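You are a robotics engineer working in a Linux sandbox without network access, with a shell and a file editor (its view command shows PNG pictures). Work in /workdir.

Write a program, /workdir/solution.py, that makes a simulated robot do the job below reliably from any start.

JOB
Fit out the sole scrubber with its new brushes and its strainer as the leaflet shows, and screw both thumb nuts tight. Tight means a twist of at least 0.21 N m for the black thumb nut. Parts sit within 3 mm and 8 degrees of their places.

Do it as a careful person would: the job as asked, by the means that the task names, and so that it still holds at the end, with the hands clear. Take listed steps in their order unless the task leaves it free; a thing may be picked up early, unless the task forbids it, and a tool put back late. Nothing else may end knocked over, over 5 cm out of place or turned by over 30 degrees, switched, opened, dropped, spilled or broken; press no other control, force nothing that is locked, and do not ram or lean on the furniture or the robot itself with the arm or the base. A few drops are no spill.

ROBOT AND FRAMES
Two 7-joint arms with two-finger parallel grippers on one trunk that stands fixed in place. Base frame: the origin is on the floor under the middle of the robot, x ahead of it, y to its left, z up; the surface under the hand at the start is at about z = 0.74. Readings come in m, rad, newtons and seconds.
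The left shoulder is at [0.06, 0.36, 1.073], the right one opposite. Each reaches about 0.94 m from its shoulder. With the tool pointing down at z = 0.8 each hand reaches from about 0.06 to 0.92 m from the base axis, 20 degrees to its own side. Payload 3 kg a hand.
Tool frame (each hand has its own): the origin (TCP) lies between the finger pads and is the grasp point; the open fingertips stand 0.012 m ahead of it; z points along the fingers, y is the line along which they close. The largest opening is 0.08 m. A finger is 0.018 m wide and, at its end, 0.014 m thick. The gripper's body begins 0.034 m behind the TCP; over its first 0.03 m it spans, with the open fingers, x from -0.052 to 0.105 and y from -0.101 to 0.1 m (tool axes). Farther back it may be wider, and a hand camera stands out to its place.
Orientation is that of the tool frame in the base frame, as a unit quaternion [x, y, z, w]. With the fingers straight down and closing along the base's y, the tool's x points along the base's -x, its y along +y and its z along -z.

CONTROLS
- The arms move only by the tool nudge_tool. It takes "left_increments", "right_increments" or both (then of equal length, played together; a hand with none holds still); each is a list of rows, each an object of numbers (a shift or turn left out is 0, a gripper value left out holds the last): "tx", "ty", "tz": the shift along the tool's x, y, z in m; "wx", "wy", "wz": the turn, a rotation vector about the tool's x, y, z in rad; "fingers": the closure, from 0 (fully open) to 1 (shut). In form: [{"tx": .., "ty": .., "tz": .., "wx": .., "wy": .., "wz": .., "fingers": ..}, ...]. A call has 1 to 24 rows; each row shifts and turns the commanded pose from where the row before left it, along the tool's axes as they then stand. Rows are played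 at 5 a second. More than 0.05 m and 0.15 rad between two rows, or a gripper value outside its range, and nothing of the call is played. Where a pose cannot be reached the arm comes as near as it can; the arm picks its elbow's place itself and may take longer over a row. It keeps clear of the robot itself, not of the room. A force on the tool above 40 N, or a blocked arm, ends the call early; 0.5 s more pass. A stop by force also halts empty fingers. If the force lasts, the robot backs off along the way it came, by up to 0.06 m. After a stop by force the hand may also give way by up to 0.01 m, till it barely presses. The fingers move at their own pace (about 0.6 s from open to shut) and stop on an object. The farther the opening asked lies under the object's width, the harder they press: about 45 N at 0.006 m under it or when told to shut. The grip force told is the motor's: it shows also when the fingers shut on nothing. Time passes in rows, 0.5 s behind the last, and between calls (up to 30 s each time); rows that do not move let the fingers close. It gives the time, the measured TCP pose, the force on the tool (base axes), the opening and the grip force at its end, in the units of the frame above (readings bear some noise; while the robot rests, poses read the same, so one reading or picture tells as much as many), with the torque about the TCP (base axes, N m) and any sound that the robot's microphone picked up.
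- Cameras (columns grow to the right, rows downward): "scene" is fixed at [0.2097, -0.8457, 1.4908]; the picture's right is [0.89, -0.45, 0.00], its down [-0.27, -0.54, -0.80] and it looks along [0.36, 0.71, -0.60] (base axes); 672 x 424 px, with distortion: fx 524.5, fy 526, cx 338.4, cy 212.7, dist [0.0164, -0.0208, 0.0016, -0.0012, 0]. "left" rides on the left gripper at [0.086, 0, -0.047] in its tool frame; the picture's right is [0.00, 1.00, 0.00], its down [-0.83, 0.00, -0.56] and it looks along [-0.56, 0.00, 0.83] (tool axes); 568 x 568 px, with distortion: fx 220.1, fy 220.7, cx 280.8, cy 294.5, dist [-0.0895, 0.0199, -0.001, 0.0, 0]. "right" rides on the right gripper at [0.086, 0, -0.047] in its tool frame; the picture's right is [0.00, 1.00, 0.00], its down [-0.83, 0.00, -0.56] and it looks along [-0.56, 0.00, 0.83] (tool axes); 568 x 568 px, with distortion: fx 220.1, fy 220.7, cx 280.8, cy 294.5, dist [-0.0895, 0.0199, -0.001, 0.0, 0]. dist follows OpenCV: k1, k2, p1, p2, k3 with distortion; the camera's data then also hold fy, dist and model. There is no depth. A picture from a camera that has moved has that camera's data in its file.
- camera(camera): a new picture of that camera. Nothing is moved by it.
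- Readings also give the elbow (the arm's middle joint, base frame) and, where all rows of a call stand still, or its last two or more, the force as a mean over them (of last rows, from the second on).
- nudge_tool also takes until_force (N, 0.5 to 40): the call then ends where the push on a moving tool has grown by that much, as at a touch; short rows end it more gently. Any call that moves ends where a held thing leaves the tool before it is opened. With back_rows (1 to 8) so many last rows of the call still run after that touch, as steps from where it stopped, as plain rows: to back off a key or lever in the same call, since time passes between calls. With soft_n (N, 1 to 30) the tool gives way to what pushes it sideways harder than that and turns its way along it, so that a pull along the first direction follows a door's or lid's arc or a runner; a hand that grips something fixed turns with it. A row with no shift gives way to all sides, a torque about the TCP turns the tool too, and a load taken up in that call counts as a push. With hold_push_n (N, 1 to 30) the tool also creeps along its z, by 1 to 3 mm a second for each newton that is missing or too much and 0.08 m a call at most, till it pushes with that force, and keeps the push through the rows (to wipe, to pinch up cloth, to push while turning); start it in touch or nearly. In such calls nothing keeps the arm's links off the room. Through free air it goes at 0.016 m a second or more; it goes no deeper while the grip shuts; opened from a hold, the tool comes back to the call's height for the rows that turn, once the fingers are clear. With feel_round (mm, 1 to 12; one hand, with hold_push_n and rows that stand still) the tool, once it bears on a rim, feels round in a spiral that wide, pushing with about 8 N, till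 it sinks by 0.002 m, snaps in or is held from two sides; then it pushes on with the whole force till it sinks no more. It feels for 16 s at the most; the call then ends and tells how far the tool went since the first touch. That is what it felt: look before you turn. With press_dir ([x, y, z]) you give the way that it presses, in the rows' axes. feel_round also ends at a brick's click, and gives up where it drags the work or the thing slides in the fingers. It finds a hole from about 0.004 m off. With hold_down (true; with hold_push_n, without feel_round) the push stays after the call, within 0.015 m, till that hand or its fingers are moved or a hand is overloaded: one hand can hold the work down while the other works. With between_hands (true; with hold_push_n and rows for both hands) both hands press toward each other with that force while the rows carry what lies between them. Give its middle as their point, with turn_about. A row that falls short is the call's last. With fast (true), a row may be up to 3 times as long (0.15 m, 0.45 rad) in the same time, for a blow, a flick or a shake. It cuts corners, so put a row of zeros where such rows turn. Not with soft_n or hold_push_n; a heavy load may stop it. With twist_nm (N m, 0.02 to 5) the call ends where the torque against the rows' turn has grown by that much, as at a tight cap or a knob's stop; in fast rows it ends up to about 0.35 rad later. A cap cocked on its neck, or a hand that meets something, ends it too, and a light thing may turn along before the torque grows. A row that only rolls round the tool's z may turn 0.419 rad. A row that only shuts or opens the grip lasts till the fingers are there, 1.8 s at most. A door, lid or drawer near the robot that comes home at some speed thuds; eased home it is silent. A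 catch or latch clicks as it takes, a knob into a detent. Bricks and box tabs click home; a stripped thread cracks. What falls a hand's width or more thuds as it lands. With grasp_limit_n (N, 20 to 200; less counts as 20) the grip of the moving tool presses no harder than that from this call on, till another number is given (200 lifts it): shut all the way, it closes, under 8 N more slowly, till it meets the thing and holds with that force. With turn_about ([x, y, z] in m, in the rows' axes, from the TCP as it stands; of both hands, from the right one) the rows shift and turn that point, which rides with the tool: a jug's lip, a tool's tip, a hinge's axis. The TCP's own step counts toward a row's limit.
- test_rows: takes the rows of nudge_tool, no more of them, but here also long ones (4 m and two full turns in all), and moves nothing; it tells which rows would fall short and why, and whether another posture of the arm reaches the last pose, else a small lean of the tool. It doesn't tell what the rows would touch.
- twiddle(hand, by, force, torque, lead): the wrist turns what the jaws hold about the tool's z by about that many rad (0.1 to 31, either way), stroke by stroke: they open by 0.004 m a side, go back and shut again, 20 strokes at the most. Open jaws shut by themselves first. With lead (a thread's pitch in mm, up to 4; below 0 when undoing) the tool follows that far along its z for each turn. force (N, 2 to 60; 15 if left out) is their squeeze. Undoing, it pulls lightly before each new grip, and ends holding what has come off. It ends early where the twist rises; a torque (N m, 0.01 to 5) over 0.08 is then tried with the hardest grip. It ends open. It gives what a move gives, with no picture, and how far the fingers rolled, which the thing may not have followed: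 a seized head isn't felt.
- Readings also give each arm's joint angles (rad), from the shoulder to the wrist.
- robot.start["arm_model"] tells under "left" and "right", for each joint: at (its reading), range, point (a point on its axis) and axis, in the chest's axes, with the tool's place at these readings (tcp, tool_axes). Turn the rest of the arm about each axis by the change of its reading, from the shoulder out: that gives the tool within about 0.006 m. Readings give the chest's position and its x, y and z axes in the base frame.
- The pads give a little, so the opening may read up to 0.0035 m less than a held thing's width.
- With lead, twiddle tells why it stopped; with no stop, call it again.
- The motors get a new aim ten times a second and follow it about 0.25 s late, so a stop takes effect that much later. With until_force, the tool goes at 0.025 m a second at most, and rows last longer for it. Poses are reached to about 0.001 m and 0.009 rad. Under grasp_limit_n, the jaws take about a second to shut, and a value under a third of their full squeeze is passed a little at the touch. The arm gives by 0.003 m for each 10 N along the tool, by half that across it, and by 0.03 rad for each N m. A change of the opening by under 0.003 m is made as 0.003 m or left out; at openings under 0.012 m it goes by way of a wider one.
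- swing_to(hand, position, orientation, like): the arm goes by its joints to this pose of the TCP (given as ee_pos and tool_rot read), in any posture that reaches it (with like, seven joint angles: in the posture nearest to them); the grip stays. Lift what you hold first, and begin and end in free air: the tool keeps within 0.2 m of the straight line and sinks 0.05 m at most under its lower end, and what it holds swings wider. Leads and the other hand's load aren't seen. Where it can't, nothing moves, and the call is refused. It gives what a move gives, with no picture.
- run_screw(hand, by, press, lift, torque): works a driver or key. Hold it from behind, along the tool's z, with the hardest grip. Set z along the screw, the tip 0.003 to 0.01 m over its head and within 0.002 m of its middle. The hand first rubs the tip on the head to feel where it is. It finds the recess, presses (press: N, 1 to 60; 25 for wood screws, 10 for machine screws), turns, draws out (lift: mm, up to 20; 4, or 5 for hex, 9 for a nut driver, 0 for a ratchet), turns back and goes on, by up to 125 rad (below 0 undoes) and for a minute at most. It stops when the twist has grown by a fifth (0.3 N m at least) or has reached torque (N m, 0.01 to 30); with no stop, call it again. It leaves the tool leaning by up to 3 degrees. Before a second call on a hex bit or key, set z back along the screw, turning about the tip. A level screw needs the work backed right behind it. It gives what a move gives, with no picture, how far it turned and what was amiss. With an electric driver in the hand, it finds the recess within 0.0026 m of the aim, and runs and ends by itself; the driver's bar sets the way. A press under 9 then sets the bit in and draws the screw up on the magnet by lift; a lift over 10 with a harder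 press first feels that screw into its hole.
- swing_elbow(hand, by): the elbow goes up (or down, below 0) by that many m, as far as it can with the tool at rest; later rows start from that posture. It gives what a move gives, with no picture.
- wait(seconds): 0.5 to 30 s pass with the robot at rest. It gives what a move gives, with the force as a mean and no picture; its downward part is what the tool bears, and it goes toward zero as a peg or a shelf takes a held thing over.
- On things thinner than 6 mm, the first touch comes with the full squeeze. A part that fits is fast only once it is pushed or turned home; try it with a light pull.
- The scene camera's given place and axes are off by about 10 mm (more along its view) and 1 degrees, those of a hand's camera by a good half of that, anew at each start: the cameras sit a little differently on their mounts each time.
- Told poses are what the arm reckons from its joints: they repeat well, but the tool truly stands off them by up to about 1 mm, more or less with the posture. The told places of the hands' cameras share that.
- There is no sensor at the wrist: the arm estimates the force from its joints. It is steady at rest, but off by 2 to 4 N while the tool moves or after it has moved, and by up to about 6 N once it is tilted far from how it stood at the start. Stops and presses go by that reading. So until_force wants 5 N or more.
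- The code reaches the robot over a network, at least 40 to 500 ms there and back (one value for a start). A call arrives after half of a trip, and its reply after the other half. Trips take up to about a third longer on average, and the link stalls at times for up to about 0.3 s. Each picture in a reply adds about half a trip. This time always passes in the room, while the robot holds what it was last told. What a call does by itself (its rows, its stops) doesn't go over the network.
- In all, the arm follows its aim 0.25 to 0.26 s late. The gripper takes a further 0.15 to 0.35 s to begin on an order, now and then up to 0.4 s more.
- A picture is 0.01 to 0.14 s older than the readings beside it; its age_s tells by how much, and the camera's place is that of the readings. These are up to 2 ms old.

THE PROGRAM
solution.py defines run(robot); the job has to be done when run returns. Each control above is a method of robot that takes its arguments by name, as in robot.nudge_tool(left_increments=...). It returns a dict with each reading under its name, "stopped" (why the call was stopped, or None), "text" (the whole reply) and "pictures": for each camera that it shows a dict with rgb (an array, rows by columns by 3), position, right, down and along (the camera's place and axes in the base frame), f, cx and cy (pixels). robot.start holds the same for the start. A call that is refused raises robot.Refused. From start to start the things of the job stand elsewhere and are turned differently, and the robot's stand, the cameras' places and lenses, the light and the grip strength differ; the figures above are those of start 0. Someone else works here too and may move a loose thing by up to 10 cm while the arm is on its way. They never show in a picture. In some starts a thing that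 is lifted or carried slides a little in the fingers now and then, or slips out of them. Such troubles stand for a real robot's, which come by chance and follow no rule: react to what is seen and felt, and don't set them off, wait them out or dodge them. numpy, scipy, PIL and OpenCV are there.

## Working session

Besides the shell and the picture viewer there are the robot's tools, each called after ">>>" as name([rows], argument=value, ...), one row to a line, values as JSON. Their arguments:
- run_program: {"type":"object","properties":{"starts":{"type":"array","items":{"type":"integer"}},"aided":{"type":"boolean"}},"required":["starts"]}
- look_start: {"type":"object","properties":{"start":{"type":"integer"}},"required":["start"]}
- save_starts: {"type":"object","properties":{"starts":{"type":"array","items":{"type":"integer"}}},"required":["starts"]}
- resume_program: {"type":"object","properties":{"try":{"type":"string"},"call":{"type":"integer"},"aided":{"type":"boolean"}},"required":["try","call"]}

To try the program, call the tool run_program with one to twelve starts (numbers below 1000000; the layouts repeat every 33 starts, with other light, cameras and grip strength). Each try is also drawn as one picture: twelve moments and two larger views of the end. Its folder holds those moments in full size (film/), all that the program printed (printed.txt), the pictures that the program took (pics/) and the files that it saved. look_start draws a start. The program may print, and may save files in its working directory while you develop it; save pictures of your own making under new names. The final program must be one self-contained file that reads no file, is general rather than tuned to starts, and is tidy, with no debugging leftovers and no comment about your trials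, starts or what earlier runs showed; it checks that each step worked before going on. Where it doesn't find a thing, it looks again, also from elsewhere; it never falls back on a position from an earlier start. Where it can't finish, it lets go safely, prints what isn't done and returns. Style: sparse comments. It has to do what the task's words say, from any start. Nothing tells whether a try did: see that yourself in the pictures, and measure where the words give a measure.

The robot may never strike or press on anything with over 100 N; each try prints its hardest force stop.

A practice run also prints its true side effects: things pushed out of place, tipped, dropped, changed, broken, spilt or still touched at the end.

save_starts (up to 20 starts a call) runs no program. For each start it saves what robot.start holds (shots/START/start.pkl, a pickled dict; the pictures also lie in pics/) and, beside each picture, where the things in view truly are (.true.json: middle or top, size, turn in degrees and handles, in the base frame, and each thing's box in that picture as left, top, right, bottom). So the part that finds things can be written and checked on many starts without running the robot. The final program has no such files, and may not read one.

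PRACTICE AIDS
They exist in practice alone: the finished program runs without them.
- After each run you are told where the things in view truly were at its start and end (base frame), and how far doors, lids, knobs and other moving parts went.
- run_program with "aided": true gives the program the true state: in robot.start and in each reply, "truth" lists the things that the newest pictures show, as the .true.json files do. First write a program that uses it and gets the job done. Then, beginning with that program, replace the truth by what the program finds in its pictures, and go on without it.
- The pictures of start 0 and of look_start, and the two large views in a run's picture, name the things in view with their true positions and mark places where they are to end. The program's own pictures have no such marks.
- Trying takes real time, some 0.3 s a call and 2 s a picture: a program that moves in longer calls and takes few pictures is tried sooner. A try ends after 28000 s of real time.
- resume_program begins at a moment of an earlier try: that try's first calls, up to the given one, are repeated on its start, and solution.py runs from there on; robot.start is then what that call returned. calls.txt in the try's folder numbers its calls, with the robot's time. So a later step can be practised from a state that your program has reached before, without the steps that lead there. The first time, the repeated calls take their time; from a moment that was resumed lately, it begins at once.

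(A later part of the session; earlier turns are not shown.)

View /workdir/v/a.png

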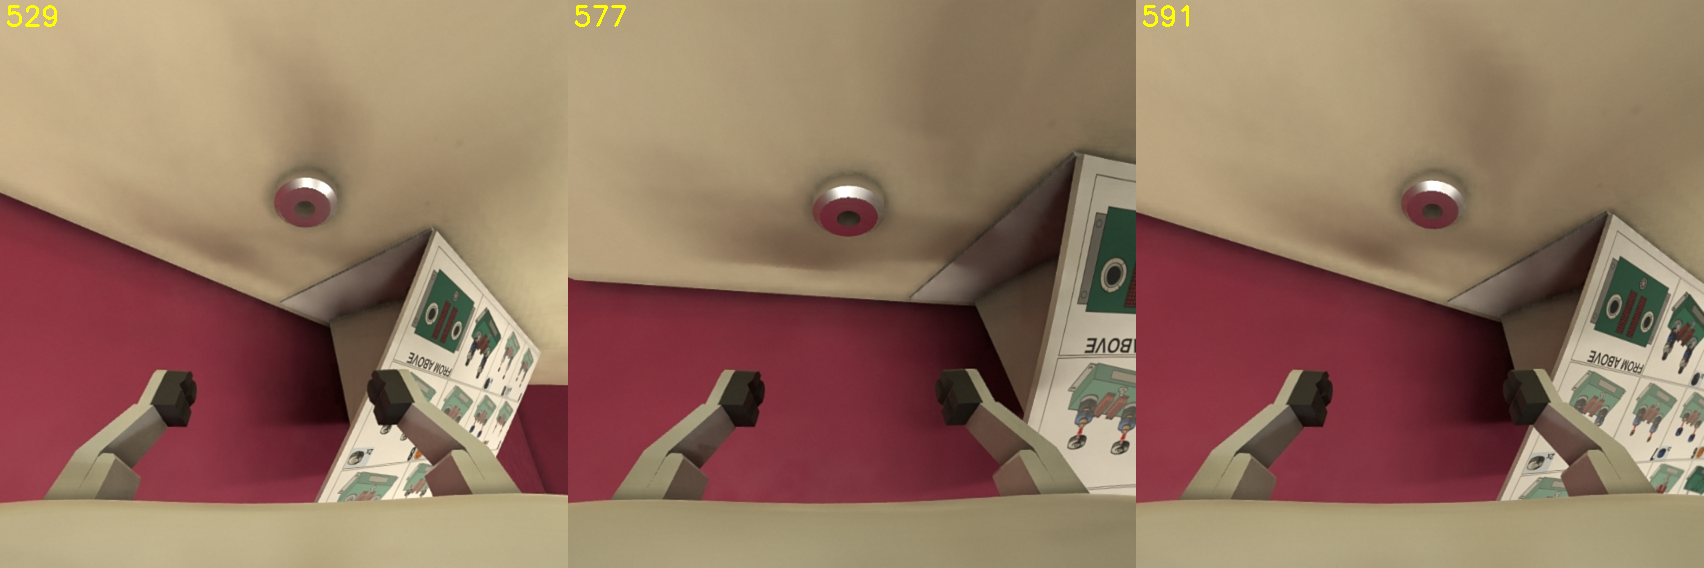

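```bash
cd /workdir; ls; wc -l src/*.py solution.py; cmp solution.py final_v6.py && echo same; ls -d runs/046* tries/046* 2>/dev/null | head -20
```

```text
a1.py
a2.py
a3.py
a4.py
a5.py
a6.py
build.py
cal0.py
cal1.npy
dev.py
e2.py
e3.py
e4.py
e5.py
ed.py
ev.py
ev2.py
ev3.py
final_v6.py
geo.py
lay.pkl
lay.py
leaf.py
lib0.py
m1.npy
m2.py
mkexp.py
mkres.py
mont.py
p1.py
p2.py
p3.py
p4.py
p5.py
pics
q.py
rect.py
runs
shots
sim.py
solution.py
src
src_v2
src_v3
src_v4
src_v5
src_v6
st.py
start0
t1.py
t10.py
t11.py
t12.py
t13.py
t14.py
t15.py
t16.py
t17.py
t18.py
t2.py
t20.py
t21.py
t22.py
t23.py
t24.py
t25.py
t26.py
t27.py
t28.py
t3.py
t30.py
t31.py
t32.py
t33.py
t34.py
t35.py
t36.py
t37.py
t38.py
t4.py
t40.py
t41.py
t42.py
t43.py
t5.py
t6.py
t7.py
t8.py
t9.py
u1.py
u2.py
u3.py
v
   397 src/a_base.py
   352 src/b_parts.py
   159 src/c_plan.py
    33 src/collect.py
   533 src/d_job.py
    40 src/dbg.py
    22 src/exp1.py
  1403 solution.py
  2939 total
same
runs/046_start203
runs/046_start204
runs/046_start205
runs/046_start206
runs/046_start207
runs/046_start208
runs/046_start209
runs/046_start210
runs/046_start211
runs/046_start212
runs/046_start213
runs/046_start214
```

```bash
cd /workdir; cat src/c_plan.py
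```

```text
# ---------------------------------------------------------------- choosing grasps

FOREARM, UPPER_ARM, STRETCH, FOLDED = 0.393, 0.327, 0.717, 0.215
WRIST_BACK, WRIST_ASIDE = 0.207, 0.088
TWIST_RANGE = (-3.3, 1.75)
YAWS = np.radians(np.arange(-230, 231, 10))
TILTS = np.radians(np.arange(-35, 56, 2.5))
SETTING_TILTS = np.radians(np.arange(-55, 71, 2.5))
# Round the wrist: back along the forearm, inward along the wrist's axis, radius.
WRIST_BALLS = np.array([(0, 0, 0.052), (0, 0.04, 0.05), (0, 0.08, 0.05), (-0.04, 0, 0.05), (0.05, 0.08, 0.045),
                        (0.1, 0.07, 0.045), (0.15, 0.05, 0.05), (0.2, 0.02, 0.06)])


def hand_balls(opening):
    """Balls (x, y, z, radius) that fill the fingers, the gripper and its camera, in the tool frame."""
    balls = [(x, side * (opening / 2 + y), z, 0.004) for x, side in product((-0.005, 0.005), (-1, 1))
             for y, z in ((0.004, 0.008), (0.01, 0.008), (0.011, 0.0), (0.013, -0.008), (0.018, -0.018))]
    for y, z in product(np.linspace(-0.093, 0.093, 17), (-0.045, -0.066, -0.09)):
        bulge = 0.009 + 0.2 * (1 - abs(y) / 0.1) * (-0.034 - z)
        balls += [(bulge, y, z, 0.012), (-bulge, y, z, 0.012)]
    balls += [(0.091, y, -0.064, 0.016) for y in (-0.015, 0.015)]
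    balls += [(0.07, 0, -0.08, 0.02), (0.045, 0, -0.095, 0.02)]
    balls += [(-0.043, y, -0.051, 0.011) for y in (-0.01, 0.01)]
    balls += [(-0.045, y, -0.13, 0.03) for y in (-0.045, 0, 0.045)]
    balls += [(0, 0, z, 0.048) for z in (-0.14, -0.18, -0.22)]
    return np.array(balls)


def wrist(arm, poses):
    """The wrist's middle, the way back along the forearm and the wrist's axis, with the elbow up."""
    fingers = tool_axes(poses)[..., 2]
    top = poses[..., :3] - WRIST_BACK * fingers
    back, aside = unit(arm.shoulder - top), turn(2, arm.bearing(poses))[..., 1]
    for _ in range(2):
        axis = np.cross(fingers, back)
        axis = -unit(axis + aside * np.maximum(0.1 - (axis * aside).sum(-1, keepdims=True), 0))
        middle = top + WRIST_ASIDE * np.cross(fingers, axis)
        span, line = np.linalg.norm(arm.shoulder - middle, axis=-1, keepdims=True), unit(arm.shoulder - middle)
        bend = np.arccos(np.clip((FOREARM ** 2 + span ** 2 - UPPER_ARM ** 2) / (2 * FOREARM * span), -1, 1)) + 0.2
        back = np.cos(bend) * line + np.sin(bend) * unit(UP - line * line[..., 2:])
    return middle, back, arm.side * axis


def stretch(arm, poses):
    return np.linalg.norm(wrist(arm, poses)[0] - arm.shoulder, axis=-1)


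def within_reach(arm, pose):
    pose = np.array(pose, float)
    for _ in range(3):
        pose[:2] += max(stretch(arm, pose) - STRETCH + 0.005, 0) * unit(arm.shoulder[:2] - pose[:2])
    return pose


def clearances(arm, poses, opening, obstacles, targets=()):
    """For each pose, how far the hand, wrist and forearm stay from each obstacle, each target and the table.

    The fingers may come as near to the last two as they like. The straighter the wrist, the farther
    it swings aside with the elbow, so the wider it is taken to be.
    """
    hand, axes = hand_balls(opening), tool_axes(poses)
    middle, back, inward = (v[:, None] for v in wrist(arm, poses))
    bend = np.linalg.norm(np.cross(axes[:, None, :, 2], back), axis=-1, keepdims=True)
    swing = 0.02 * (1 / np.maximum(bend, 0.3) - 1) * np.sign(WRIST_BALLS[:, 1:2] - 0.04)
    centres = np.concatenate([poses[:, None, :3] + hand[:, :3] @ axes.transpose(0, 2, 1),
                              middle + WRIST_BALLS[:, :1] * back + (WRIST_BALLS[:, 1:2] + swing) * inward], 1)
    radii = np.r_[hand[:, 3], WRIST_BALLS[:, 2]]
    room = np.ones((len(poses), len(obstacles) + len(targets) + 1))
    for k, obstacle in enumerate(obstacles):
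        near = obstacle.distance(poses[:, :3]) < (0.25 if obstacle.highest < arm.table + 0.06 else 0.5)
        room[near, k] = (obstacle.distance(centres[near]) - radii).min(1)
    centres, radii = centres[:, radii > 0.01], radii[radii > 0.01]
    for k, target in enumerate(targets, len(obstacles)):
        room[:, k] = (target.distance(centres) - radii).min(1)
    room[:, -1] = (centres[..., 2] - radii - arm.table).min(1)
    return room


def excess(value, scale):
    return (np.maximum(value, 0) / scale) ** 2


def pose_costs(arm, poses, opening, obstacles, targets=()):
    """What speaks against each pose; infinite where it is out of reach or touches something."""
    flat = poses.reshape(-1, 6)
    twist = arm.side * (flat[:, 3] - arm.bearing(flat))
    span = np.maximum(stretch(arm, flat), stretch(arm, raised(flat, LOOK_HEIGHT)))
    middle, back, _ = wrist(arm, flat)
    fingers, (outward, aside, _) = tool_axes(flat)[..., 2], turn(2, arm.bearing(flat)).transpose(2, 0, 1)
    bend = (np.cross(fingers, back) * aside).sum(1)
    lean = np.maximum((fingers * outward).sum(1), np.abs((fingers * aside).sum(1)))
    fit = ((span < STRETCH) & (np.linalg.norm((middle - arm.shoulder)[:, :2], axis=1) > FOLDED) & (bend > -0.2)
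           & (lean < 0.85) & (twist > TWIST_RANGE[0]) & (twist < TWIST_RANGE[1]))
    room = np.zeros((len(flat), len(obstacles) + len(targets) + 1))
    room[fit] = clearances(arm, flat[fit], opening, obstacles, targets)
    costs = (3 * excess(0.016 - room, 0.01).sum(1) + excess(0.005 - room, 0.001).sum(1) + excess(span - 0.68, 0.025)
             + excess(0.1 - bend, 0.15) + 0.1 * twist ** 2 + flat[:, 3:] ** 2 @ [0.3, 8, 60])
#D    DEBUG['room'] = room
    return np.where(room.min(1) > 0.0015, costs, np.inf).reshape(poses.shape[:-1])


def share_hidden(poses, part, things):
    """How much of the part the things hide from the hand's camera."""
    near = [thing for thing in things if thing.distance(part.middle) < 0.1]
    eyes = poses[..., :3] + tool_axes(poses) @ CAMERA_AT
    points = part.frame.to_world(part.kind.points[::len(part.kind.points) // 7]) + MM * UP
    return np.mean([hidden(point, eyes, near, 0.12, 15) for point in points], 0)


def exact_grasps(kind):
    """Rows of (offset along the part, tilt, roll) that hold a part well enough to fit it."""
    offsets = [0.0] if kind.round else np.linspace(-0.036, 0.036, 13)
    return np.array(list(product(offsets, [0.0] if kind is NUT else TILTS[::2], [0.0])))


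def rough_grasps(part):
    """Rows as above that will do for moving a part on the table; a roll has to leave both fingers on it."""
    if part.kind is STRIP and part.frame.lie is not ON_END:
        offsets = np.linspace(-0.036, 0.036, 7)
    else:
        offsets = np.linspace(-1, 1, 3) * (0.007 if part.on_side else part.kind.radius / 4)
    most = (2 * (part.middle - part.spot)[2] - 0.0055) / (part.width + 0.02)
    rolls = [roll for roll in 0.14 * np.arange(-3, 4) if abs(np.sin(roll)) < max(most, 0.15)]
    return np.array(list(product(offsets, TILTS, rolls)))


def grip_poses(part, grasps):
    """For each grasp, the tool's poses at every yaw that the part allows."""
    kind, frame = part.kind, part.frame
    yaws = YAWS if part.any_yaw else wrap(frame.yaw, np.pi) + np.pi * np.arange(-1, 2)
    offset, tilt, roll, yaw = np.broadcast_arrays(*grasps.T[..., None], yaws)
    x, y, z = frame.to_world(kind.grip_height * UP) if part.upright else frame.to_world(kind.waist * UP) + 0.004 * UP
    z = np.maximum(z + 0.02 * (frame.lie is ON_END),
                   part.spot[2] + 0.0135 + (part.width / 2 + 0.02) * np.abs(np.sin(roll)))
    tips = 0.012 * (np.cos(tilt) - 1) + 0.009 * np.abs(np.sin(tilt))
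    aside, cos, sin = -0.01 * np.sin(roll), np.cos(yaw), np.sin(yaw)
    return np.stack([x + offset * cos - aside * sin, y + offset * sin + aside * cos, z + tips, yaw, tilt, roll], -1)


def setting_down(part, pick):
    """The tilt that best sets the part upright once it is taken so, without letting it fall far.

    Returns (cost, the tool's pose at no yaw with the part's middle over a spot at the origin).
    """
    kind, grip = part.kind, tool_axes(pick * [0, 0, 0, 1, 1, 0])
    tilts = pick[4:5] if part.upright else SETTING_TILTS
    attitudes = turn(1, tilts) @ DOWN
    heights = attitudes[:, 2]
    upness = heights @ (part.frame.axes[:, 0 if part.needs_upending else 2] @ grip)
    lean = np.arccos(np.clip(np.abs(upness) if kind.reversible or part.needs_upending else upness, -1, 1))
    standing = -(heights @ ((part.frame.to_world(kind.points) - pick[:3]) @ grip).T).min(1)
    hand = hand_balls(OPEN)
    lowest = np.maximum(standing, (hand[:, 3] + 0.002 - heights @ hand[:, :3].T).max(1))
    costs = (lean / 0.15) ** 2 + (lowest - standing) / 0.0015 + 3 * tilts ** 2
    k = costs.argmin()
    x, y, _ = attitudes[k] @ ((pick[:3] - part.middle) @ grip)
    return costs[k], np.array([x, y, lowest[k], 0, tilts[k], 0])
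```

```bash
cd /workdir; cat src/d_job.py
```

```text
# ---------------------------------------------------------------- the job

Place = namedtuple("Place", "kind x y z")
Plan = namedtuple("Plan", "cost arm part pick put place laid", defaults=(None, None))
CALIBRATION_POSES = ((-0.04, 0.05, 0.0, -0.3), (0.03, 0.07, 0.9, 0.15), (0.03, 0.05, 0.0, 0.4),
                     (0.0, 0.02, -1.3, 0.1), (-0.03, 0.03, -2.6, 0.0))
SURVEY_SPOTS = ((0.45, 0.13), (0.62, 0.13), (0.78, 0.15), (0.78, 0.43), (0.62, 0.45), (0.45, 0.43))
PECKS = sorted(product(range(-3, 4), range(-2, 3), [0]), key=lambda peck: peck[0] ** 2 + 1.5 * peck[1] ** 2)[:27]
PECK_STEP = 0.0012
THREAD_LENGTH, THREAD_TURN, PITCH = 0.007, 39.0, 1.25
SNUG, TIGHT, LOOSENING = 0.15, 0.3, 0.9
TRIES = 8


def steps():
    """The leaflet's steps, each a list of places on the body."""
    yield [Place(STRAINER, *DRAIN, -POCKET_DEPTH)]
    yield [Place(STRIP, *slot, -POCKET_DEPTH) for slot in SLOTS]
    z = 0.0
    for kind in STACK:
        yield [Place(kind, *spindle, z) for spindle in SPINDLES]
        z += kind.height


def part_at(place, body):
    return Part(place.kind, Frame(*body.to_world(place[1:]), body.yaw))


def release_opening(kind):
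    return kind.width + (0.006 if kind is STRIP else 0.012)


def depths(place):
    """Heights over the seat: where the part can first touch, under which it is in, and where it is let go."""
    if place.z < 0:
        return -place.z, 0.005, -0.002
    tip = SPINDLE_HEIGHT - place.z
    if place.kind is NUT:
        return tip, THREAD_LENGTH + 0.0033, THREAD_LENGTH - 0.004
    return tip, max(SHAFT_HEIGHT - 0.008 - place.z, 0.0065), max(tip - 0.029 - place.kind.grip_height, 0)


class Job:
    def __init__(self, robot):
        self.robot = robot
        self.arms = [Arm(robot, name) for name in ("left", "right")]
        self.leaflet, self.loose, self.fitted, self.upset, self.failed = None, [], [], set(), []

    @property
    def open_places(self):
        return [place for places in steps() for place in places if place not in self.fitted]

    # ------------------------------------------------------------ getting about

    @staticmethod
    def deck(arm):
        return Solid(0, -BODY_HEIGHT, 0, BODY_HALF, arm.body)

    def fixtures(self, arm, place=None):
        """The leaflet and the scrubber, deck first, but for the spindle of that place."""
        spindles = [s for s in SPINDLES if place is None or s != place[1:3]]
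        things = [self.deck(arm), foot(arm.body)]
        things += [Solid(0.006, 0, SPINDLE_HEIGHT, frame=Frame(*arm.body.to_world([*s, 0]), 0)) for s in spindles]
        things += [part_at(p, arm.body).hull for p in self.fitted if p.z < 0 or p[1:3] in spindles]
        return things + [self.leaflet] * (self.leaflet is not None)

    def obstacles(self, arm, but=None):
        return self.fixtures(arm) + [part.hull for part in self.loose if part is not but]

    def route(self, arm, goal):
        """Waypoints up, across and down to the goal."""
        tall = [thing for thing in self.fixtures(arm) if thing.highest > arm.table + 0.1]
        for extra in (0.0, 0.03, 0.06, 0.09):
            ends = [at_height(pose, max(pose[2], arm.table + TRAVEL_HEIGHT + extra)) for pose in (arm.pose, goal)]
            path = np.array([within_reach(arm, pose) for pose in np.linspace(*ends, 25)])
            if (clearances(arm, path, OPEN, tall).min() > 0.02
                    and (self.leaflet is None or self.leaflet.distance(path[:, :3]).min() > 0.1)):
                break
        return [*(ends if np.allclose(path, np.linspace(*ends, 25)) else path[::6]), goal]

    def unwind(self, arm):
#D        log('  unwind', arm.read('joint angles'))
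        arm.move(*self.route(arm, arm.home))
        arm.swing_home()

    def travel(self, arm, goal, opening=None):
        """Returns why the arm stopped early, or None."""
        stopped = arm.move(*self.route(arm, goal), opening=opening)
        if stopped == FELL_SHORT:
#D            log('  SHORT', arm.pose, goal, [l for l in arm.reply['text'].splitlines() if 'short' in l])
            self.unwind(arm)
            stopped = arm.move(*self.route(arm, goal), opening=opening)
#D        if stopped: log('  TRAVEL', stopped, arm.pose, goal)
        return stopped

    def park(self, arm):
        pose = np.array([0.48, arm.side * 0.62, TABLE_Z + 0.3, 0, 0, 0])
        if np.abs(arm.pose - pose).max() > 0.03:
            self.travel(arm, pose)

    def use(self, arm, afresh=False):
        self.park(self.arms[self.arms[0] is arm])
        if afresh or (np.abs(arm.read("joint angles")[[2, 4]]) > [1.0, 1.8]).any():
            self.unwind(arm)

    # ------------------------------------------------------------ looking round

    def find_body(self):
        body = rough_body([View(self.robot.start["pictures"][arm.name], arm.mount) for arm in self.arms])
        for arm in self.arms:
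            arm.body = body or Frame(0, 0, TABLE_Z + BODY_HEIGHT, 0)
        for arm, x in product(self.arms, (0.5, 0.65)):
            if body is None:
                self.use(arm)
                self.travel(arm, np.array([x, arm.side * 0.1, TABLE_Z + 0.34, 0, 0, 0]))
                body = rough_body([arm.look()])
        if body is None:
            raise Trouble("the scrubber's body is not to be seen")
        for arm in self.arms:
            arm.body = body

    def calibrate(self, arm):
        """Find the camera's mount and the body from views of the deck and one light touch on it."""
        self.use(arm)
        views = []
        for height in (0.195, 0.24):
            for x, y, yaw, tilt in CALIBRATION_POSES:
                pose = np.r_[arm.body.to_world([x, arm.side * y, height]), arm.side * yaw, tilt, 0]
                self.travel(arm, within_reach(arm, pose), OPEN)
                views.append(arm.look())
            _, body, good = calibrate(views, arm.body)
            if good:
                break
        else:
            raise Trouble(f"the {arm.name} camera does not make out the deck's edges")
        pose = np.r_[body.to_world([-0.045, arm.side * 0.07, 0.024]), 0, 0, 0]
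        self.travel(arm, pose, opening=0.02)
        touched = arm.move(raised(pose, -0.024), step=0.001, until_force=5)
        arm.rest()
        deck_z = arm.measured()[2] - 0.012 if touched else None
        arm.mount, arm.body, _ = calibrate(views, body, deck_z)
#D        log('cal', arm.name, arm.mount * 1000, arm.body.origin, round(arm.body.yaw, 4), bool(touched))

    def survey(self, shift=0.0):
        """Find the loose parts afresh, and the leaflet if it is not yet known."""
        views = []
        for arm in sorted(self.arms, key=lambda arm: abs(arm.pose[1])):
            self.use(arm)
            for x, y in SURVEY_SPOTS:
                pose = np.array([x - abs(shift), arm.side * (y + shift), arm.table + 0.25, 8 * shift, 0, 0])
                self.travel(arm, within_reach(arm, pose), OPEN)
                views.append(arm.look())
#D                note('sv', views[-1])
        self.leaflet = self.leaflet or find_leaflet(views, arm.body)
        if self.leaflet is None:
            raise Trouble("the leaflet's stand is not to be seen")
        kinds = [place.kind for place in self.open_places]
        upset = [kind for kind in self.upset if kind in kinds]
        self.loose = find_parts(views, kinds, upset, self.loose, self.fixtures(arm))
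        fits = [locate_fallen(part, self.look_round(part, self.arms), [self.deck(arm)])
                for part in self.loose if part.kind in upset]
#D        for r in fits: log(' inspect', r[1].kind.name, r[1].spot * 1000, '%d:%.2f' % (np.degrees(np.arccos(r[1].frame.lie[2, 2])), r[0]), 'true []')
        fits = apart(fits, self.fixtures(arm)[1:])
        self.loose = ([part for part in self.loose if part.kind not in upset]
                      + share_out(fits, [kind for kind in kinds if kind in upset]))
#D        log('survey', len(self.loose), 'of', len(kinds), *[(p.kind.name, int(np.degrees(np.arccos(p.frame.lie[2, 2])))) for p in self.loose if not p.upright]); note('survey', job=self)

    def look_round(self, part, arms):
        """Close views of a part from two sides, by the arm that gets there best."""
        def rating(arm):
            return (pose_costs(arm, poses, OPEN, self.obstacles(arm)) + 50 * (poses[:, 2] - part.middle[2])
                    + 60 * share_hidden(poses, part, self.fixtures(arm)))

        poses = np.array([(*part.middle + height * UP, yaw, tilt, 0)
                          for height, yaw, tilt in product((LOOK_HEIGHT, LOOK_HEIGHT + 0.045), YAWS, TILTS[::4])])
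        costs, arm = min(((rating(arm), arm) for arm in arms), key=lambda option: option[0].min())
        views = []
        while len(views) < 2 and np.isfinite(costs.min()):
            pose = poses[costs.argmin()]
            self.use(arm)
            self.travel(arm, pose, OPEN)
            views.append(arm.look())
#D            note('insp', views[-1], part=part, body=arm.body)
            costs[np.cos(poses[:, 3] - pose[3]) > 0.3] = np.inf
        return views

    # ------------------------------------------------------------ planning

    def pick_options(self, arm, part, grasps):
        poses = grip_poses(part, grasps)
        obstacles = self.obstacles(arm, part)
        targets = [part.hull, obstacles.pop(0)] if part.on_deck else [part.hull]
        costs = pose_costs(arm, poses, part.width + 0.012, obstacles, targets)
        costs += 8 * share_hidden(raised(poses, LOOK_HEIGHT), part, self.fixtures(arm))
        for plan in self.failed:
            costs += 8 * (plan.arm is arm) * (np.abs(poses - plan.pick) < [0.012, 0.012, 1, 0.4, 0.2, 1]).all(-1)
        return poses, costs

    def put_options(self, arm, place, grasps):
        poses = raised(grip_poses(part_at(place, arm.body), grasps), depths(place)[2])
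        deck, *others = self.fixtures(arm, place)
        return poses, pose_costs(arm, poses, release_opening(place.kind), others, [deck])

    def direct_plan(self, part, place):
        """The best way to bring an upright part to its place in one grip."""
        grasps, plans = exact_grasps(part.kind), []
        for arm in self.arms:
            picks, pick_costs = self.pick_options(arm, part, grasps)
            puts, put_costs = self.put_options(arm, place, grasps)
            costs = pick_costs.min(1) + put_costs.min(1) + (0 if part.upright else np.inf)
            k = costs.argmin()
            plans.append(Plan(costs[k], arm, part, picks[k, pick_costs[k].argmin()], puts[k, put_costs[k].argmin()],
                              place))
        return min(plans, key=lambda plan: plan.cost)

    def staging_plan(self, part):
        """The best way to lay a part down, as upright as may be, where it can then be taken well; or None."""
        options, grasps = [], rough_grasps(part)
        for arm in self.arms:
            picks, costs = self.pick_options(arm, part, grasps)
            costs += (grasps[:, :1] / grasps[:, 0].max()) ** 2
            good = np.isfinite(costs) & (costs <= np.sort(costs, 1)[:, 2:3])
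            for pick, cost in zip(picks[good], costs[good]):
                extra, put = setting_down(part, pick)
                options.append(Plan(cost + extra, arm, part, pick, put))
        best = {}
        for plan in sorted(options, key=lambda plan: plan.cost):
            best.setdefault((plan.arm, round(2 * plan.put[4])), plan)
        return next(filter(None, map(self.at_free_spot, best.values())), None)

    def at_free_spot(self, plan):
        """The plan at a spot with room; a steeply tilted hand has its forearm low and keeps off the scrubber."""
        arm, part = plan.arm, plan.part
        place = next(place for place in self.open_places if place.kind is part.kind)
        obstacles = self.obstacles(arm, part)
        spots = np.array(list(product(np.arange(0.38, 0.77, 0.03), np.arange(-0.54, 0.55, 0.03), [arm.table])))
        if abs(plan.put[4]) > 0.6:
            scrubber = Solid(0.04, -1, 0, BODY_HALF, arm.body)
            spots = spots[~hidden(spots, at_height(arm.shoulder, arm.table), [scrubber], 0.3)]
        room = np.min([obstacle.distance(spots) for obstacle in obstacles], 0) - part.kind.radius
        way = np.linalg.norm(spots - part.middle, axis=1)
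        for spot in spots[np.argsort(way - 20 * np.minimum(room, 0.06))][:80]:
            puts = np.c_[spot + turn(2, YAWS) @ plan.put[:3], YAWS, np.tile(plan.put[4:], (len(YAWS), 1))]
            costs = pose_costs(arm, puts, part.width + 0.012, obstacles) - 8 * plan.put[4] ** 2
            put = puts[costs.argmin()]
            laid = resting(part.kind, spot, put[3])
            if costs.min() < 25 and self.direct_plan(laid, place).cost < 20:
                if part.needs_upending:
                    x, y, _ = tool_axes(put) @ (part.frame.axes[:, 2] @ tool_axes(plan.pick))
                    laid = resting(part.kind, spot, np.arctan2(y, x), ON_END)
                return plan._replace(put=put, laid=laid)
        return None

    def choose(self, places):
        parts = [part for part in self.loose if part.kind is places[0].kind]
        parts = [part for part in parts if part.on_deck] or parts
        if not parts:
            raise Mishap("none is to be seen")
        plans = {(part, place): self.direct_plan(part, place) for part in parts for place in places}
        count = min(len(parts), len(places))
        pairings = [[plans[pair] for pair in zip(some, others)]
                    for some in permutations(parts, count) for others in combinations(places, count)]
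        pairing = min(pairings, key=lambda pairing: sum(min(plan.cost, 100) for plan in pairing))
        plan = min(pairing, key=lambda plan: plan.cost)
        if plan.cost > 20:
            plan = min([plan, *filter(None, map(self.staging_plan, parts))],
                       key=lambda plan: plan.cost + 15 * (plan.place is None))
        if np.isinf(plan.cost):
            plan = self.clearing_plan(plan.part)
        return plan

    def clearing_plan(self, part):
        """A way to move one of the neighbours that keep the hands from the part."""
        poses, opening = grip_poses(part, rough_grasps(part)).reshape(-1, 6), part.width + 0.012
        others = [other for other in self.loose if other is not part]
        for arm in self.arms:
            costs = pose_costs(arm, poses, opening, self.fixtures(arm), [part.hull])
            room = clearances(arm, poses[[costs.argmin()]], opening, [other.hull for other in others])[0]
            if np.isfinite(costs.min()):
                for plan in filter(None, map(self.staging_plan, compress(others, room < 0.004))):
                    return plan
        raise Mishap("the hands cannot get at it")

    # ------------------------------------------------------------ handling

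    def hover(self, arm, grip):
        """Bring the open hand over the grip; if it leans much, the elbow has to be high to clear the spindles."""
        steep = np.hypot(*grip[4:]) > 0.3
        self.use(arm, afresh=steep)
        if self.travel(arm, raised(grip, LOOK_HEIGHT), OPEN):
            raise Mishap("the hand did not get there")
        if steep:
#D            log('  before %.0f' % wrist_error(arm), arm.read('elbow'))
            arm.raise_elbow()

    def look_closely(self, plan):
        """The part as the hand sees it from above the grip, and from two more sides if that leaves a doubt."""
        arm, part = plan.arm, plan.part
        self.hover(arm, plan.pick)
        view = arm.look()
        score, seen = locate(part, [view], [self.deck(arm)], 0.018)
        if score < LEAST_SCORE or np.linalg.norm(seen.spot - part.spot) > 0.0025:
#D            log(' SURPRISE %.2f' % score, (seen.frame.origin - part.frame.origin)[:2] * 1000)
            score, seen = locate(part, [view, *self.look_round(part, [arm])], [self.deck(arm)], 0.018)
            self.hover(arm, plan.pick)
#D        note('pick', view, part=seen); log(' look %.2f' % score, (seen.frame.origin - part.frame.origin)[:2] * 1000, 'q', arm.read('joint angles').round(1), 'w %.0f' % wrist_error(arm))
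        if score < LEAST_SCORE:
            raise Mishap("it is no longer where it was")
        return seen

    def take(self, plan, seen):
        """Grip the part. Returns where its origin then is in the tool's frame."""
        arm, part, opening = plan.arm, plan.part, plan.part.width + 0.012
        pose = np.r_[seen.frame.to_world(part.frame.to_local(plan.pick[:3])), plan.pick[3:]]
        pose[3] += seen.frame.yaw - part.frame.yaw
        arm.move(raised(pose, LOOK_HEIGHT - 0.01), opening=opening)
        if arm.move(pose, step=0.004, until_force=8) and arm.pose[2] > pose[2] + (0.003 if plan.place else 0.007):
#D            log(' DESCENT', (arm.pose - pose) * 1000, arm.read('contact_force')); note('blocked', arm.look())
            raise Mishap("something is in the hand's way")
        arm.fingers(0)
#D        note('grip', arm.look(), part=seen, gap=arm.gap, pose=arm.measured()); log(' gap %.1f' % ((arm.gap - part.width) * 1000), (arm.measured() - pose)[:3] * 1000, arm.read('grasp_force'))
        if abs(arm.gap - part.width) > (0.003 if plan.place else 0.006):
            arm.fingers(opening)
            raise Mishap("the fingers did not close on it")
        grip = arm.measured()
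        return (seen.frame.origin - grip[:3]) @ tool_axes(grip) * [1, 0, 1]

    def carry(self, arm, goal):
        stopped = arm.move(raised(arm.pose, 0.03), step=0.015)
        if stopped in (None, FELL_SHORT):
            stopped = self.travel(arm, goal)
        if not arm.holding:
#D            note('lost', arm.look())
            raise Mishap("it slipped from the fingers")
        if stopped:
            raise Mishap("the hand did not get there")

    def lay_down(self, arm, pose):
        if np.linalg.norm(arm.pose[:3] - pose[:3]) > 0.04:
            self.travel(arm, raised(pose, 0.04))
        if arm.holding:
            arm.move(pose, step=0.004, until_force=6)
#D            log(' laid', (arm.measured() - pose) * 1000); note('laid', arm.look())
            arm.fingers(arm.gap + 0.016)

    def insert(self, arm, place, seated):
        """Lower the part into its place; where it meets a rim, try a little to the side.

        A first touch that comes early shows how far the part has slid down in the fingers.
        """
        first, inside, last = depths(place)
        arm.move(raised(seated, first + 0.02))
        start, slid, stops = first + 0.01, 0.0, {}
        for _ in PECKS:
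            peck = next(peck for peck in PECKS if stops.get(peck, 0) < inside + slid)
            aim = seated + np.r_[turn(2, seated[3]) @ peck * PECK_STEP, 0, 0, 0]
            arm.settle(raised(aim, start))
            arm.move(raised(aim, last), step=0.004, until_force=8)
            arm.rest()
#D            log(' in', np.array(peck[:2]) * 1.2, (arm.measured() - seated)[:3] * 1000, round((inside + slid) * 1000), arm.read('contact_force'))
#D            if not stops: note('in', arm.look())
            if not arm.holding:
                raise Mishap("it slipped from the fingers")
            stops[peck] = arm.measured()[2] - seated[2]
            if stops[peck] < inside + slid:
                return
            start, slid = stops[peck] + 0.009, max(slid, stops[peck] - first - 0.001)
            arm.move(at_height(arm.pose, seated[2] + start), step=0.01)
        raise Mishap("it does not go into its place")

    def draw_in(self, arm, held):
        """A strip's free end can hang on the pocket's rim; draw the held end up to its wall to let it drop."""
        way = turn(2, arm.pose[3])[:, 0] * np.copysign(0.008, held[0])
#D        start = arm.measured()
        stopped = arm.move(arm.pose + np.r_[way, 0, 0, 0], step=0.001, until_force=8)
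#D        log(' drawn', bool(stopped), (arm.measured() - start)[:3] * 1000, arm.read('contact_force'), held * 1000)
        if not stopped:
            raise Mishap("it is not in its pocket")

    def twiddle(self, arm, by, torque):
        """Returns how far the fingers rolled and whether the twist reached that torque."""
        arm.reply = self.robot.twiddle(hand=arm.name, by=by, force=30, torque=torque, lead=np.sign(by) * PITCH)
        arm.pose = arm.measured()
#D        log(' twiddle', torque, arm.reply['stopped'], arm.reply['fingers rolled'], arm.pose[:3], arm.gap)
        return arm.reply["fingers rolled"], "torque" in (arm.reply["stopped"] or "")

    def screw(self, arm):
        """Run the nut down till it stands the full twist twice; one that binds early or never is taken off again.

        The last strokes are short, as a weak grip can slip round the nut.
        """
        rolled, snug, stood = 0.0, False, 0
        for _ in range(36):
            by, torque = (0.5, TIGHT) if snug else (float(np.clip(THREAD_TURN + 3 - rolled, 4, 20)), SNUG)
            more, reached = self.twiddle(arm, by, torque)
            rolled, stood = rolled + more, stood + (snug and reached)
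            down = rolled > 0.8 * THREAD_TURN
            snug = reached or (snug and down)
            if stood == 2 and down:
                return
            if stood == 2 or rolled > 2.5 * THREAD_TURN:
                break
        for _ in range(4):
            if not arm.holding:
                self.twiddle(arm, -20, LOOSENING)
        if arm.move(raised(arm.pose, 0.02), step=0.002, until_force=10):
            arm.fingers(release_opening(NUT))
            raise Trouble("a thumb nut is neither tight nor off its spindle")
        raise Mishap("it does not run down its thread")

    def shows_seated(self, arm, place, view, least):
        """Whether the part hides the green at its seat, and shows better there than anywhere above it."""
        seat = part_at(place, refit_body(view, arm.body))
        if greenness(view, seat.frame.to_world(place.kind.face)).mean() > 0.25:
#D            log(' green')
            return False
        screens = [self.deck(arm)] if place.z < 0 else []
        above = [] if place.z < 0 else np.arange(0.009, depths(place)[0] + 0.003, 0.004)
        score, *others = (search(Part(seat.kind, seat.frame.moved(z * UP)), [view], screens, 0.002, 0.0007)[0]
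                          for z in (0, *above))
#D        note('done', view, place=place, body=arm.body); log(' seated %.2f %.2f' % (score, max([0, *others])))
        return score > max([least, *others])

    def is_seated(self, arm, place, over, felt_in):
        """Look at the place from up to three sides; a part that was not felt going in has to show more plainly."""
        least = (0.19 if place.kind.fuzzy else 0.32) * (0.7 if felt_in else 1)
        for attitude in (over[3:], (0, 0, 0), (-1.2 * arm.side, 0, 0)):
            self.travel(arm, within_reach(arm, np.r_[over[:3], attitude]), OPEN)
            if self.shows_seated(arm, place, arm.look(), least):
                return True
        return False

    def seated_pose(self, plan, held):
        """The tool's pose with the part in its place, by a fresh look at the body."""
        arm = plan.arm
        view = arm.look()
        body = refit_body(view, arm.body)
#D        note('over', view, gap=arm.gap, body=body); log(' body', (body.origin - arm.body.origin)[:2] * 1000, round(body.yaw - arm.body.yaw, 4), 'q', arm.read('joint angles').round(1), 'w %.0f' % wrist_error(arm))
        pose = plan.put + [0, 0, 0, body.yaw - arm.body.yaw, 0, 0]
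        pose[:3] = body.to_world(plan.place[1:]) - tool_axes(pose) @ held
        return pose

    def put(self, plan, held):
        arm, place = plan.arm, plan.place
        over = within_reach(arm, at_height(plan.put, arm.table + TRAVEL_HEIGHT))
        try:
            self.carry(arm, over)
            self.insert(arm, place, self.seated_pose(plan, held))
        except Mishap:
            lost_over_place = not arm.holding and np.linalg.norm((arm.pose - over)[:2]) < 0.02
            if lost_over_place and place.kind is not NUT and self.is_seated(arm, place, over, felt_in=False):
#D                log(' FELL IN')
                return
            raise
        if place.kind is STRIP:
            self.draw_in(arm, held)
        elif place.kind is NUT:
            self.screw(arm)
        arm.fingers(release_opening(place.kind))
        arm.move(at_height(arm.pose, over[2] - 0.03))
        if not self.is_seated(arm, place, over, felt_in=True):
#D            log(' NOT SEATED'); return
            raise Trouble(f"a {place.kind.name} is not down in its place")

    def carry_out(self, plan):
        arm = plan.arm
        try:
            seen = self.look_closely(plan)
            if np.linalg.norm(seen.spot - plan.part.spot) > 0.006:
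#D                log(' SHIFTED')
                self.loose.append(seen)
            elif plan.place:
                self.put(plan, self.take(plan, seen))
                self.fitted.append(plan.place)
            else:
                self.take(plan, seen)
                self.carry(arm, raised(plan.put, 0.04))
                self.lay_down(arm, plan.put)
                self.loose.append(plan.laid)
            self.loose.remove(plan.part)
        except Mishap:
            self.failed.append(plan)
            raise
        finally:
            if arm.holding:
                self.lay_down(arm, plan.pick)
            if arm.pose[2] < arm.table + LOOK_HEIGHT:
                arm.move(raised(arm.pose, LOOK_HEIGHT))

    def fit(self, places):
        kind, mishaps = places[0].kind, []
        for _ in range(3 * TRIES):
            try:
                plan = self.choose([place for place in places if place not in self.fitted])
#D                log(kind.name, plan.arm.name, '%.1f' % plan.cost, plan.pick, plan.put, 'Place' if plan.place else 'STAGE')
                self.carry_out(plan)
                if all(place in self.fitted for place in places):
                    return
                if not plan.part.upright and not plan.part.needs_upending:
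                    self.survey()
            except Mishap as mishap:
#D                log(' MISHAP', mishap)
#D                if len(mishaps) > 1 and all('cannot get' in str(m) or 'none is' in str(m) for m in mishaps[-2:] + [mishap]): mishaps = [mishap] * TRIES
                mishaps.append(mishap)
                if len(mishaps) > TRIES:
                    raise Trouble(f"a {kind.name} could not be fitted: {mishap}") from None
                self.upset.add(kind)
                self.survey(0.03 * (len(mishaps) % 3 - 1))
        raise Trouble(f"a {kind.name} could not be set upright")

    def work(self):
        self.find_body()
        for arm in self.arms:
            self.calibrate(arm)
        self.survey()
        for places in steps():
            self.fit(places)


def run(robot):
#D    robot = Spy(robot)
    job = Job(robot)
    try:
        job.work()
    except (Trouble, robot.Refused) as trouble:
        print(f"Stopped: {trouble}. Not fitted:", ", ".join(place.kind.name for place in job.open_places))
#D    except Exception:
#D        import traceback; print(traceback.format_exc()[-600:])
    for arm in job.arms:
        job.park(arm)
#D    robot.finish()
```

```bash
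cd /workdir; ls runs/046_start207 runs/046_start207/pics | head -120; sed -n 465,560p runs/046_start207/calls.txt | cut -c1-220
```

```text
runs/046_start207:
calls.txt
film
film.png
pics
printed.txt
solution.py

runs/046_start207/pics:
000_left.json
000_left.png
000_right.json
000_right.png
000_scene.json
000_scene.png
005_left.json
005_left.png
009_left.json
009_left.png
012_left.json
012_left.png
016_left.json
016_left.png
020_left.json
020_left.png
031_right.json
031_right.png
035_right.json
035_right.png
039_right.json
039_right.png
043_right.json
043_right.png
046_right.json
046_right.png
055_right.json
055_right.png
059_right.json
059_right.png
062_right.json
062_right.png
066_right.json
066_right.png
069_right.json
069_right.png
073_right.json
073_right.png
078_left.json
078_left.png
081_left.json
081_left.png
085_left.json
085_left.png
088_left.json
088_left.png
092_left.json
092_left.png
095_left.json
095_left.png
099_left.json
099_left.png
107_left.json
107_left.png
119_left.json
119_left.png
124_right.json
124_right.png
132_right.json
132_right.png
147_right.json
147_right.png
152_left.json
152_left.png
160_left.json
160_left.png
173_left.json
173_left.png
176_left.json
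176_left.png
184_left.json
184_left.png
194_left.json
194_left.png
199_right.json
199_right.png
208_right.json
208_right.png
211_right.json
211_right.png
214_right.json
214_right.png
217_right.json
217_right.png
220_right.json
220_right.png
224_right.json
224_right.png
228_left.json
228_left.png
231_left.json
231_left.png
234_left.json
234_left.png
238_left.json
238_left.png
241_left.json
241_left.png
244_left.json
244_left.png
249_right.json
249_right.png
252_right.json
252_right.png
255_right.json
255_right.png
263_right.json
263_right.png
275_right.json
275_right.png
279_left.json
465 778.4 s nudge_tool
466 781.0 s nudge_tool
467 782.1 s wait
468 783.3 s nudge_tool
469 784.7 s nudge_tool
470 786.1 s nudge_tool
471 787.2 s wait
472 787.3 s camera
473 790.4 s nudge_tool
474 791.6 s swing_to
475 795.9 s nudge_tool
476 796.8 s swing_elbow
477 797.9 s wait
478 798.0 s camera
479 799.3 s nudge_tool
480 804.5 s nudge_tool
481 806.1 s nudge_tool
482 807.7 s nudge_tool
483 809.3 s nudge_tool
484 814.2 s nudge_tool
485 815.3 s wait
486 815.4 s camera
487 817.6 s nudge_tool
488 818.7 s wait
489 818.8 s camera
490 820.9 s nudge_tool
491 822.0 s wait
492 822.1 s camera
493 824.5 s nudge_tool
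494 825.6 s wait
495 825.8 s camera
496 827.8 s nudge_tool
497 828.9 s wait
498 829.0 s camera
499 831.1 s nudge_tool
500 832.2 s wait
501 832.3 s camera
502 834.5 s nudge_tool
503 838.1 s nudge_tool
504 839.2 s wait
505 839.3 s camera
506 841.5 s nudge_tool
507 842.6 s wait
508 842.7 s camera
509 844.8 s nudge_tool
510 846.0 s wait
511 846.1 s camera
512 848.7 s nudge_tool
513 849.8 s wait
514 849.9 s camera
515 852.1 s nudge_tool
516 853.2 s wait
517 853.3 s camera
518 855.4 s nudge_tool
519 856.5 s wait
520 856.6 s camera
521 874.5 s nudge_tool
522 878.9 s nudge_tool
523 880.0 s wait
524 880.1 s camera
525 884.3 s nudge_tool
526 888.0 s nudge_tool
527 889.0 s swing_to
528 894.4 s nudge_tool
529 896.8 s nudge_tool
530 897.9 s wait
531 898.0 s camera
532 904.6 s nudge_tool
533 907.0 s nudge_tool
534 907.9 s swing_to
535 911.9 s nudge_tool
536 912.8 s swing_elbow
537 913.9 s wait
538 914.0 s camera
539 915.3 s nudge_tool
540 920.5 s nudge_tool
541 922.4 s nudge_tool
542 923.8 s nudge_tool
543 925.4 s nudge_tool
544 930.0 s nudge_tool
545 931.1 s wait
546 931.2 s camera
547 933.4 s nudge_tool
548 934.5 s wait
549 934.6 s camera
550 936.7 s nudge_tool
551 937.8 s wait
552 937.9 s camera
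553 940.4 s nudge_tool
554 941.5 s wait
555 941.6 s camera
556 943.7 s nudge_tool
557 944.8 s wait
558 944.9 s camera
559 947.0 s nudge_tool
560 948.0 s wait
```

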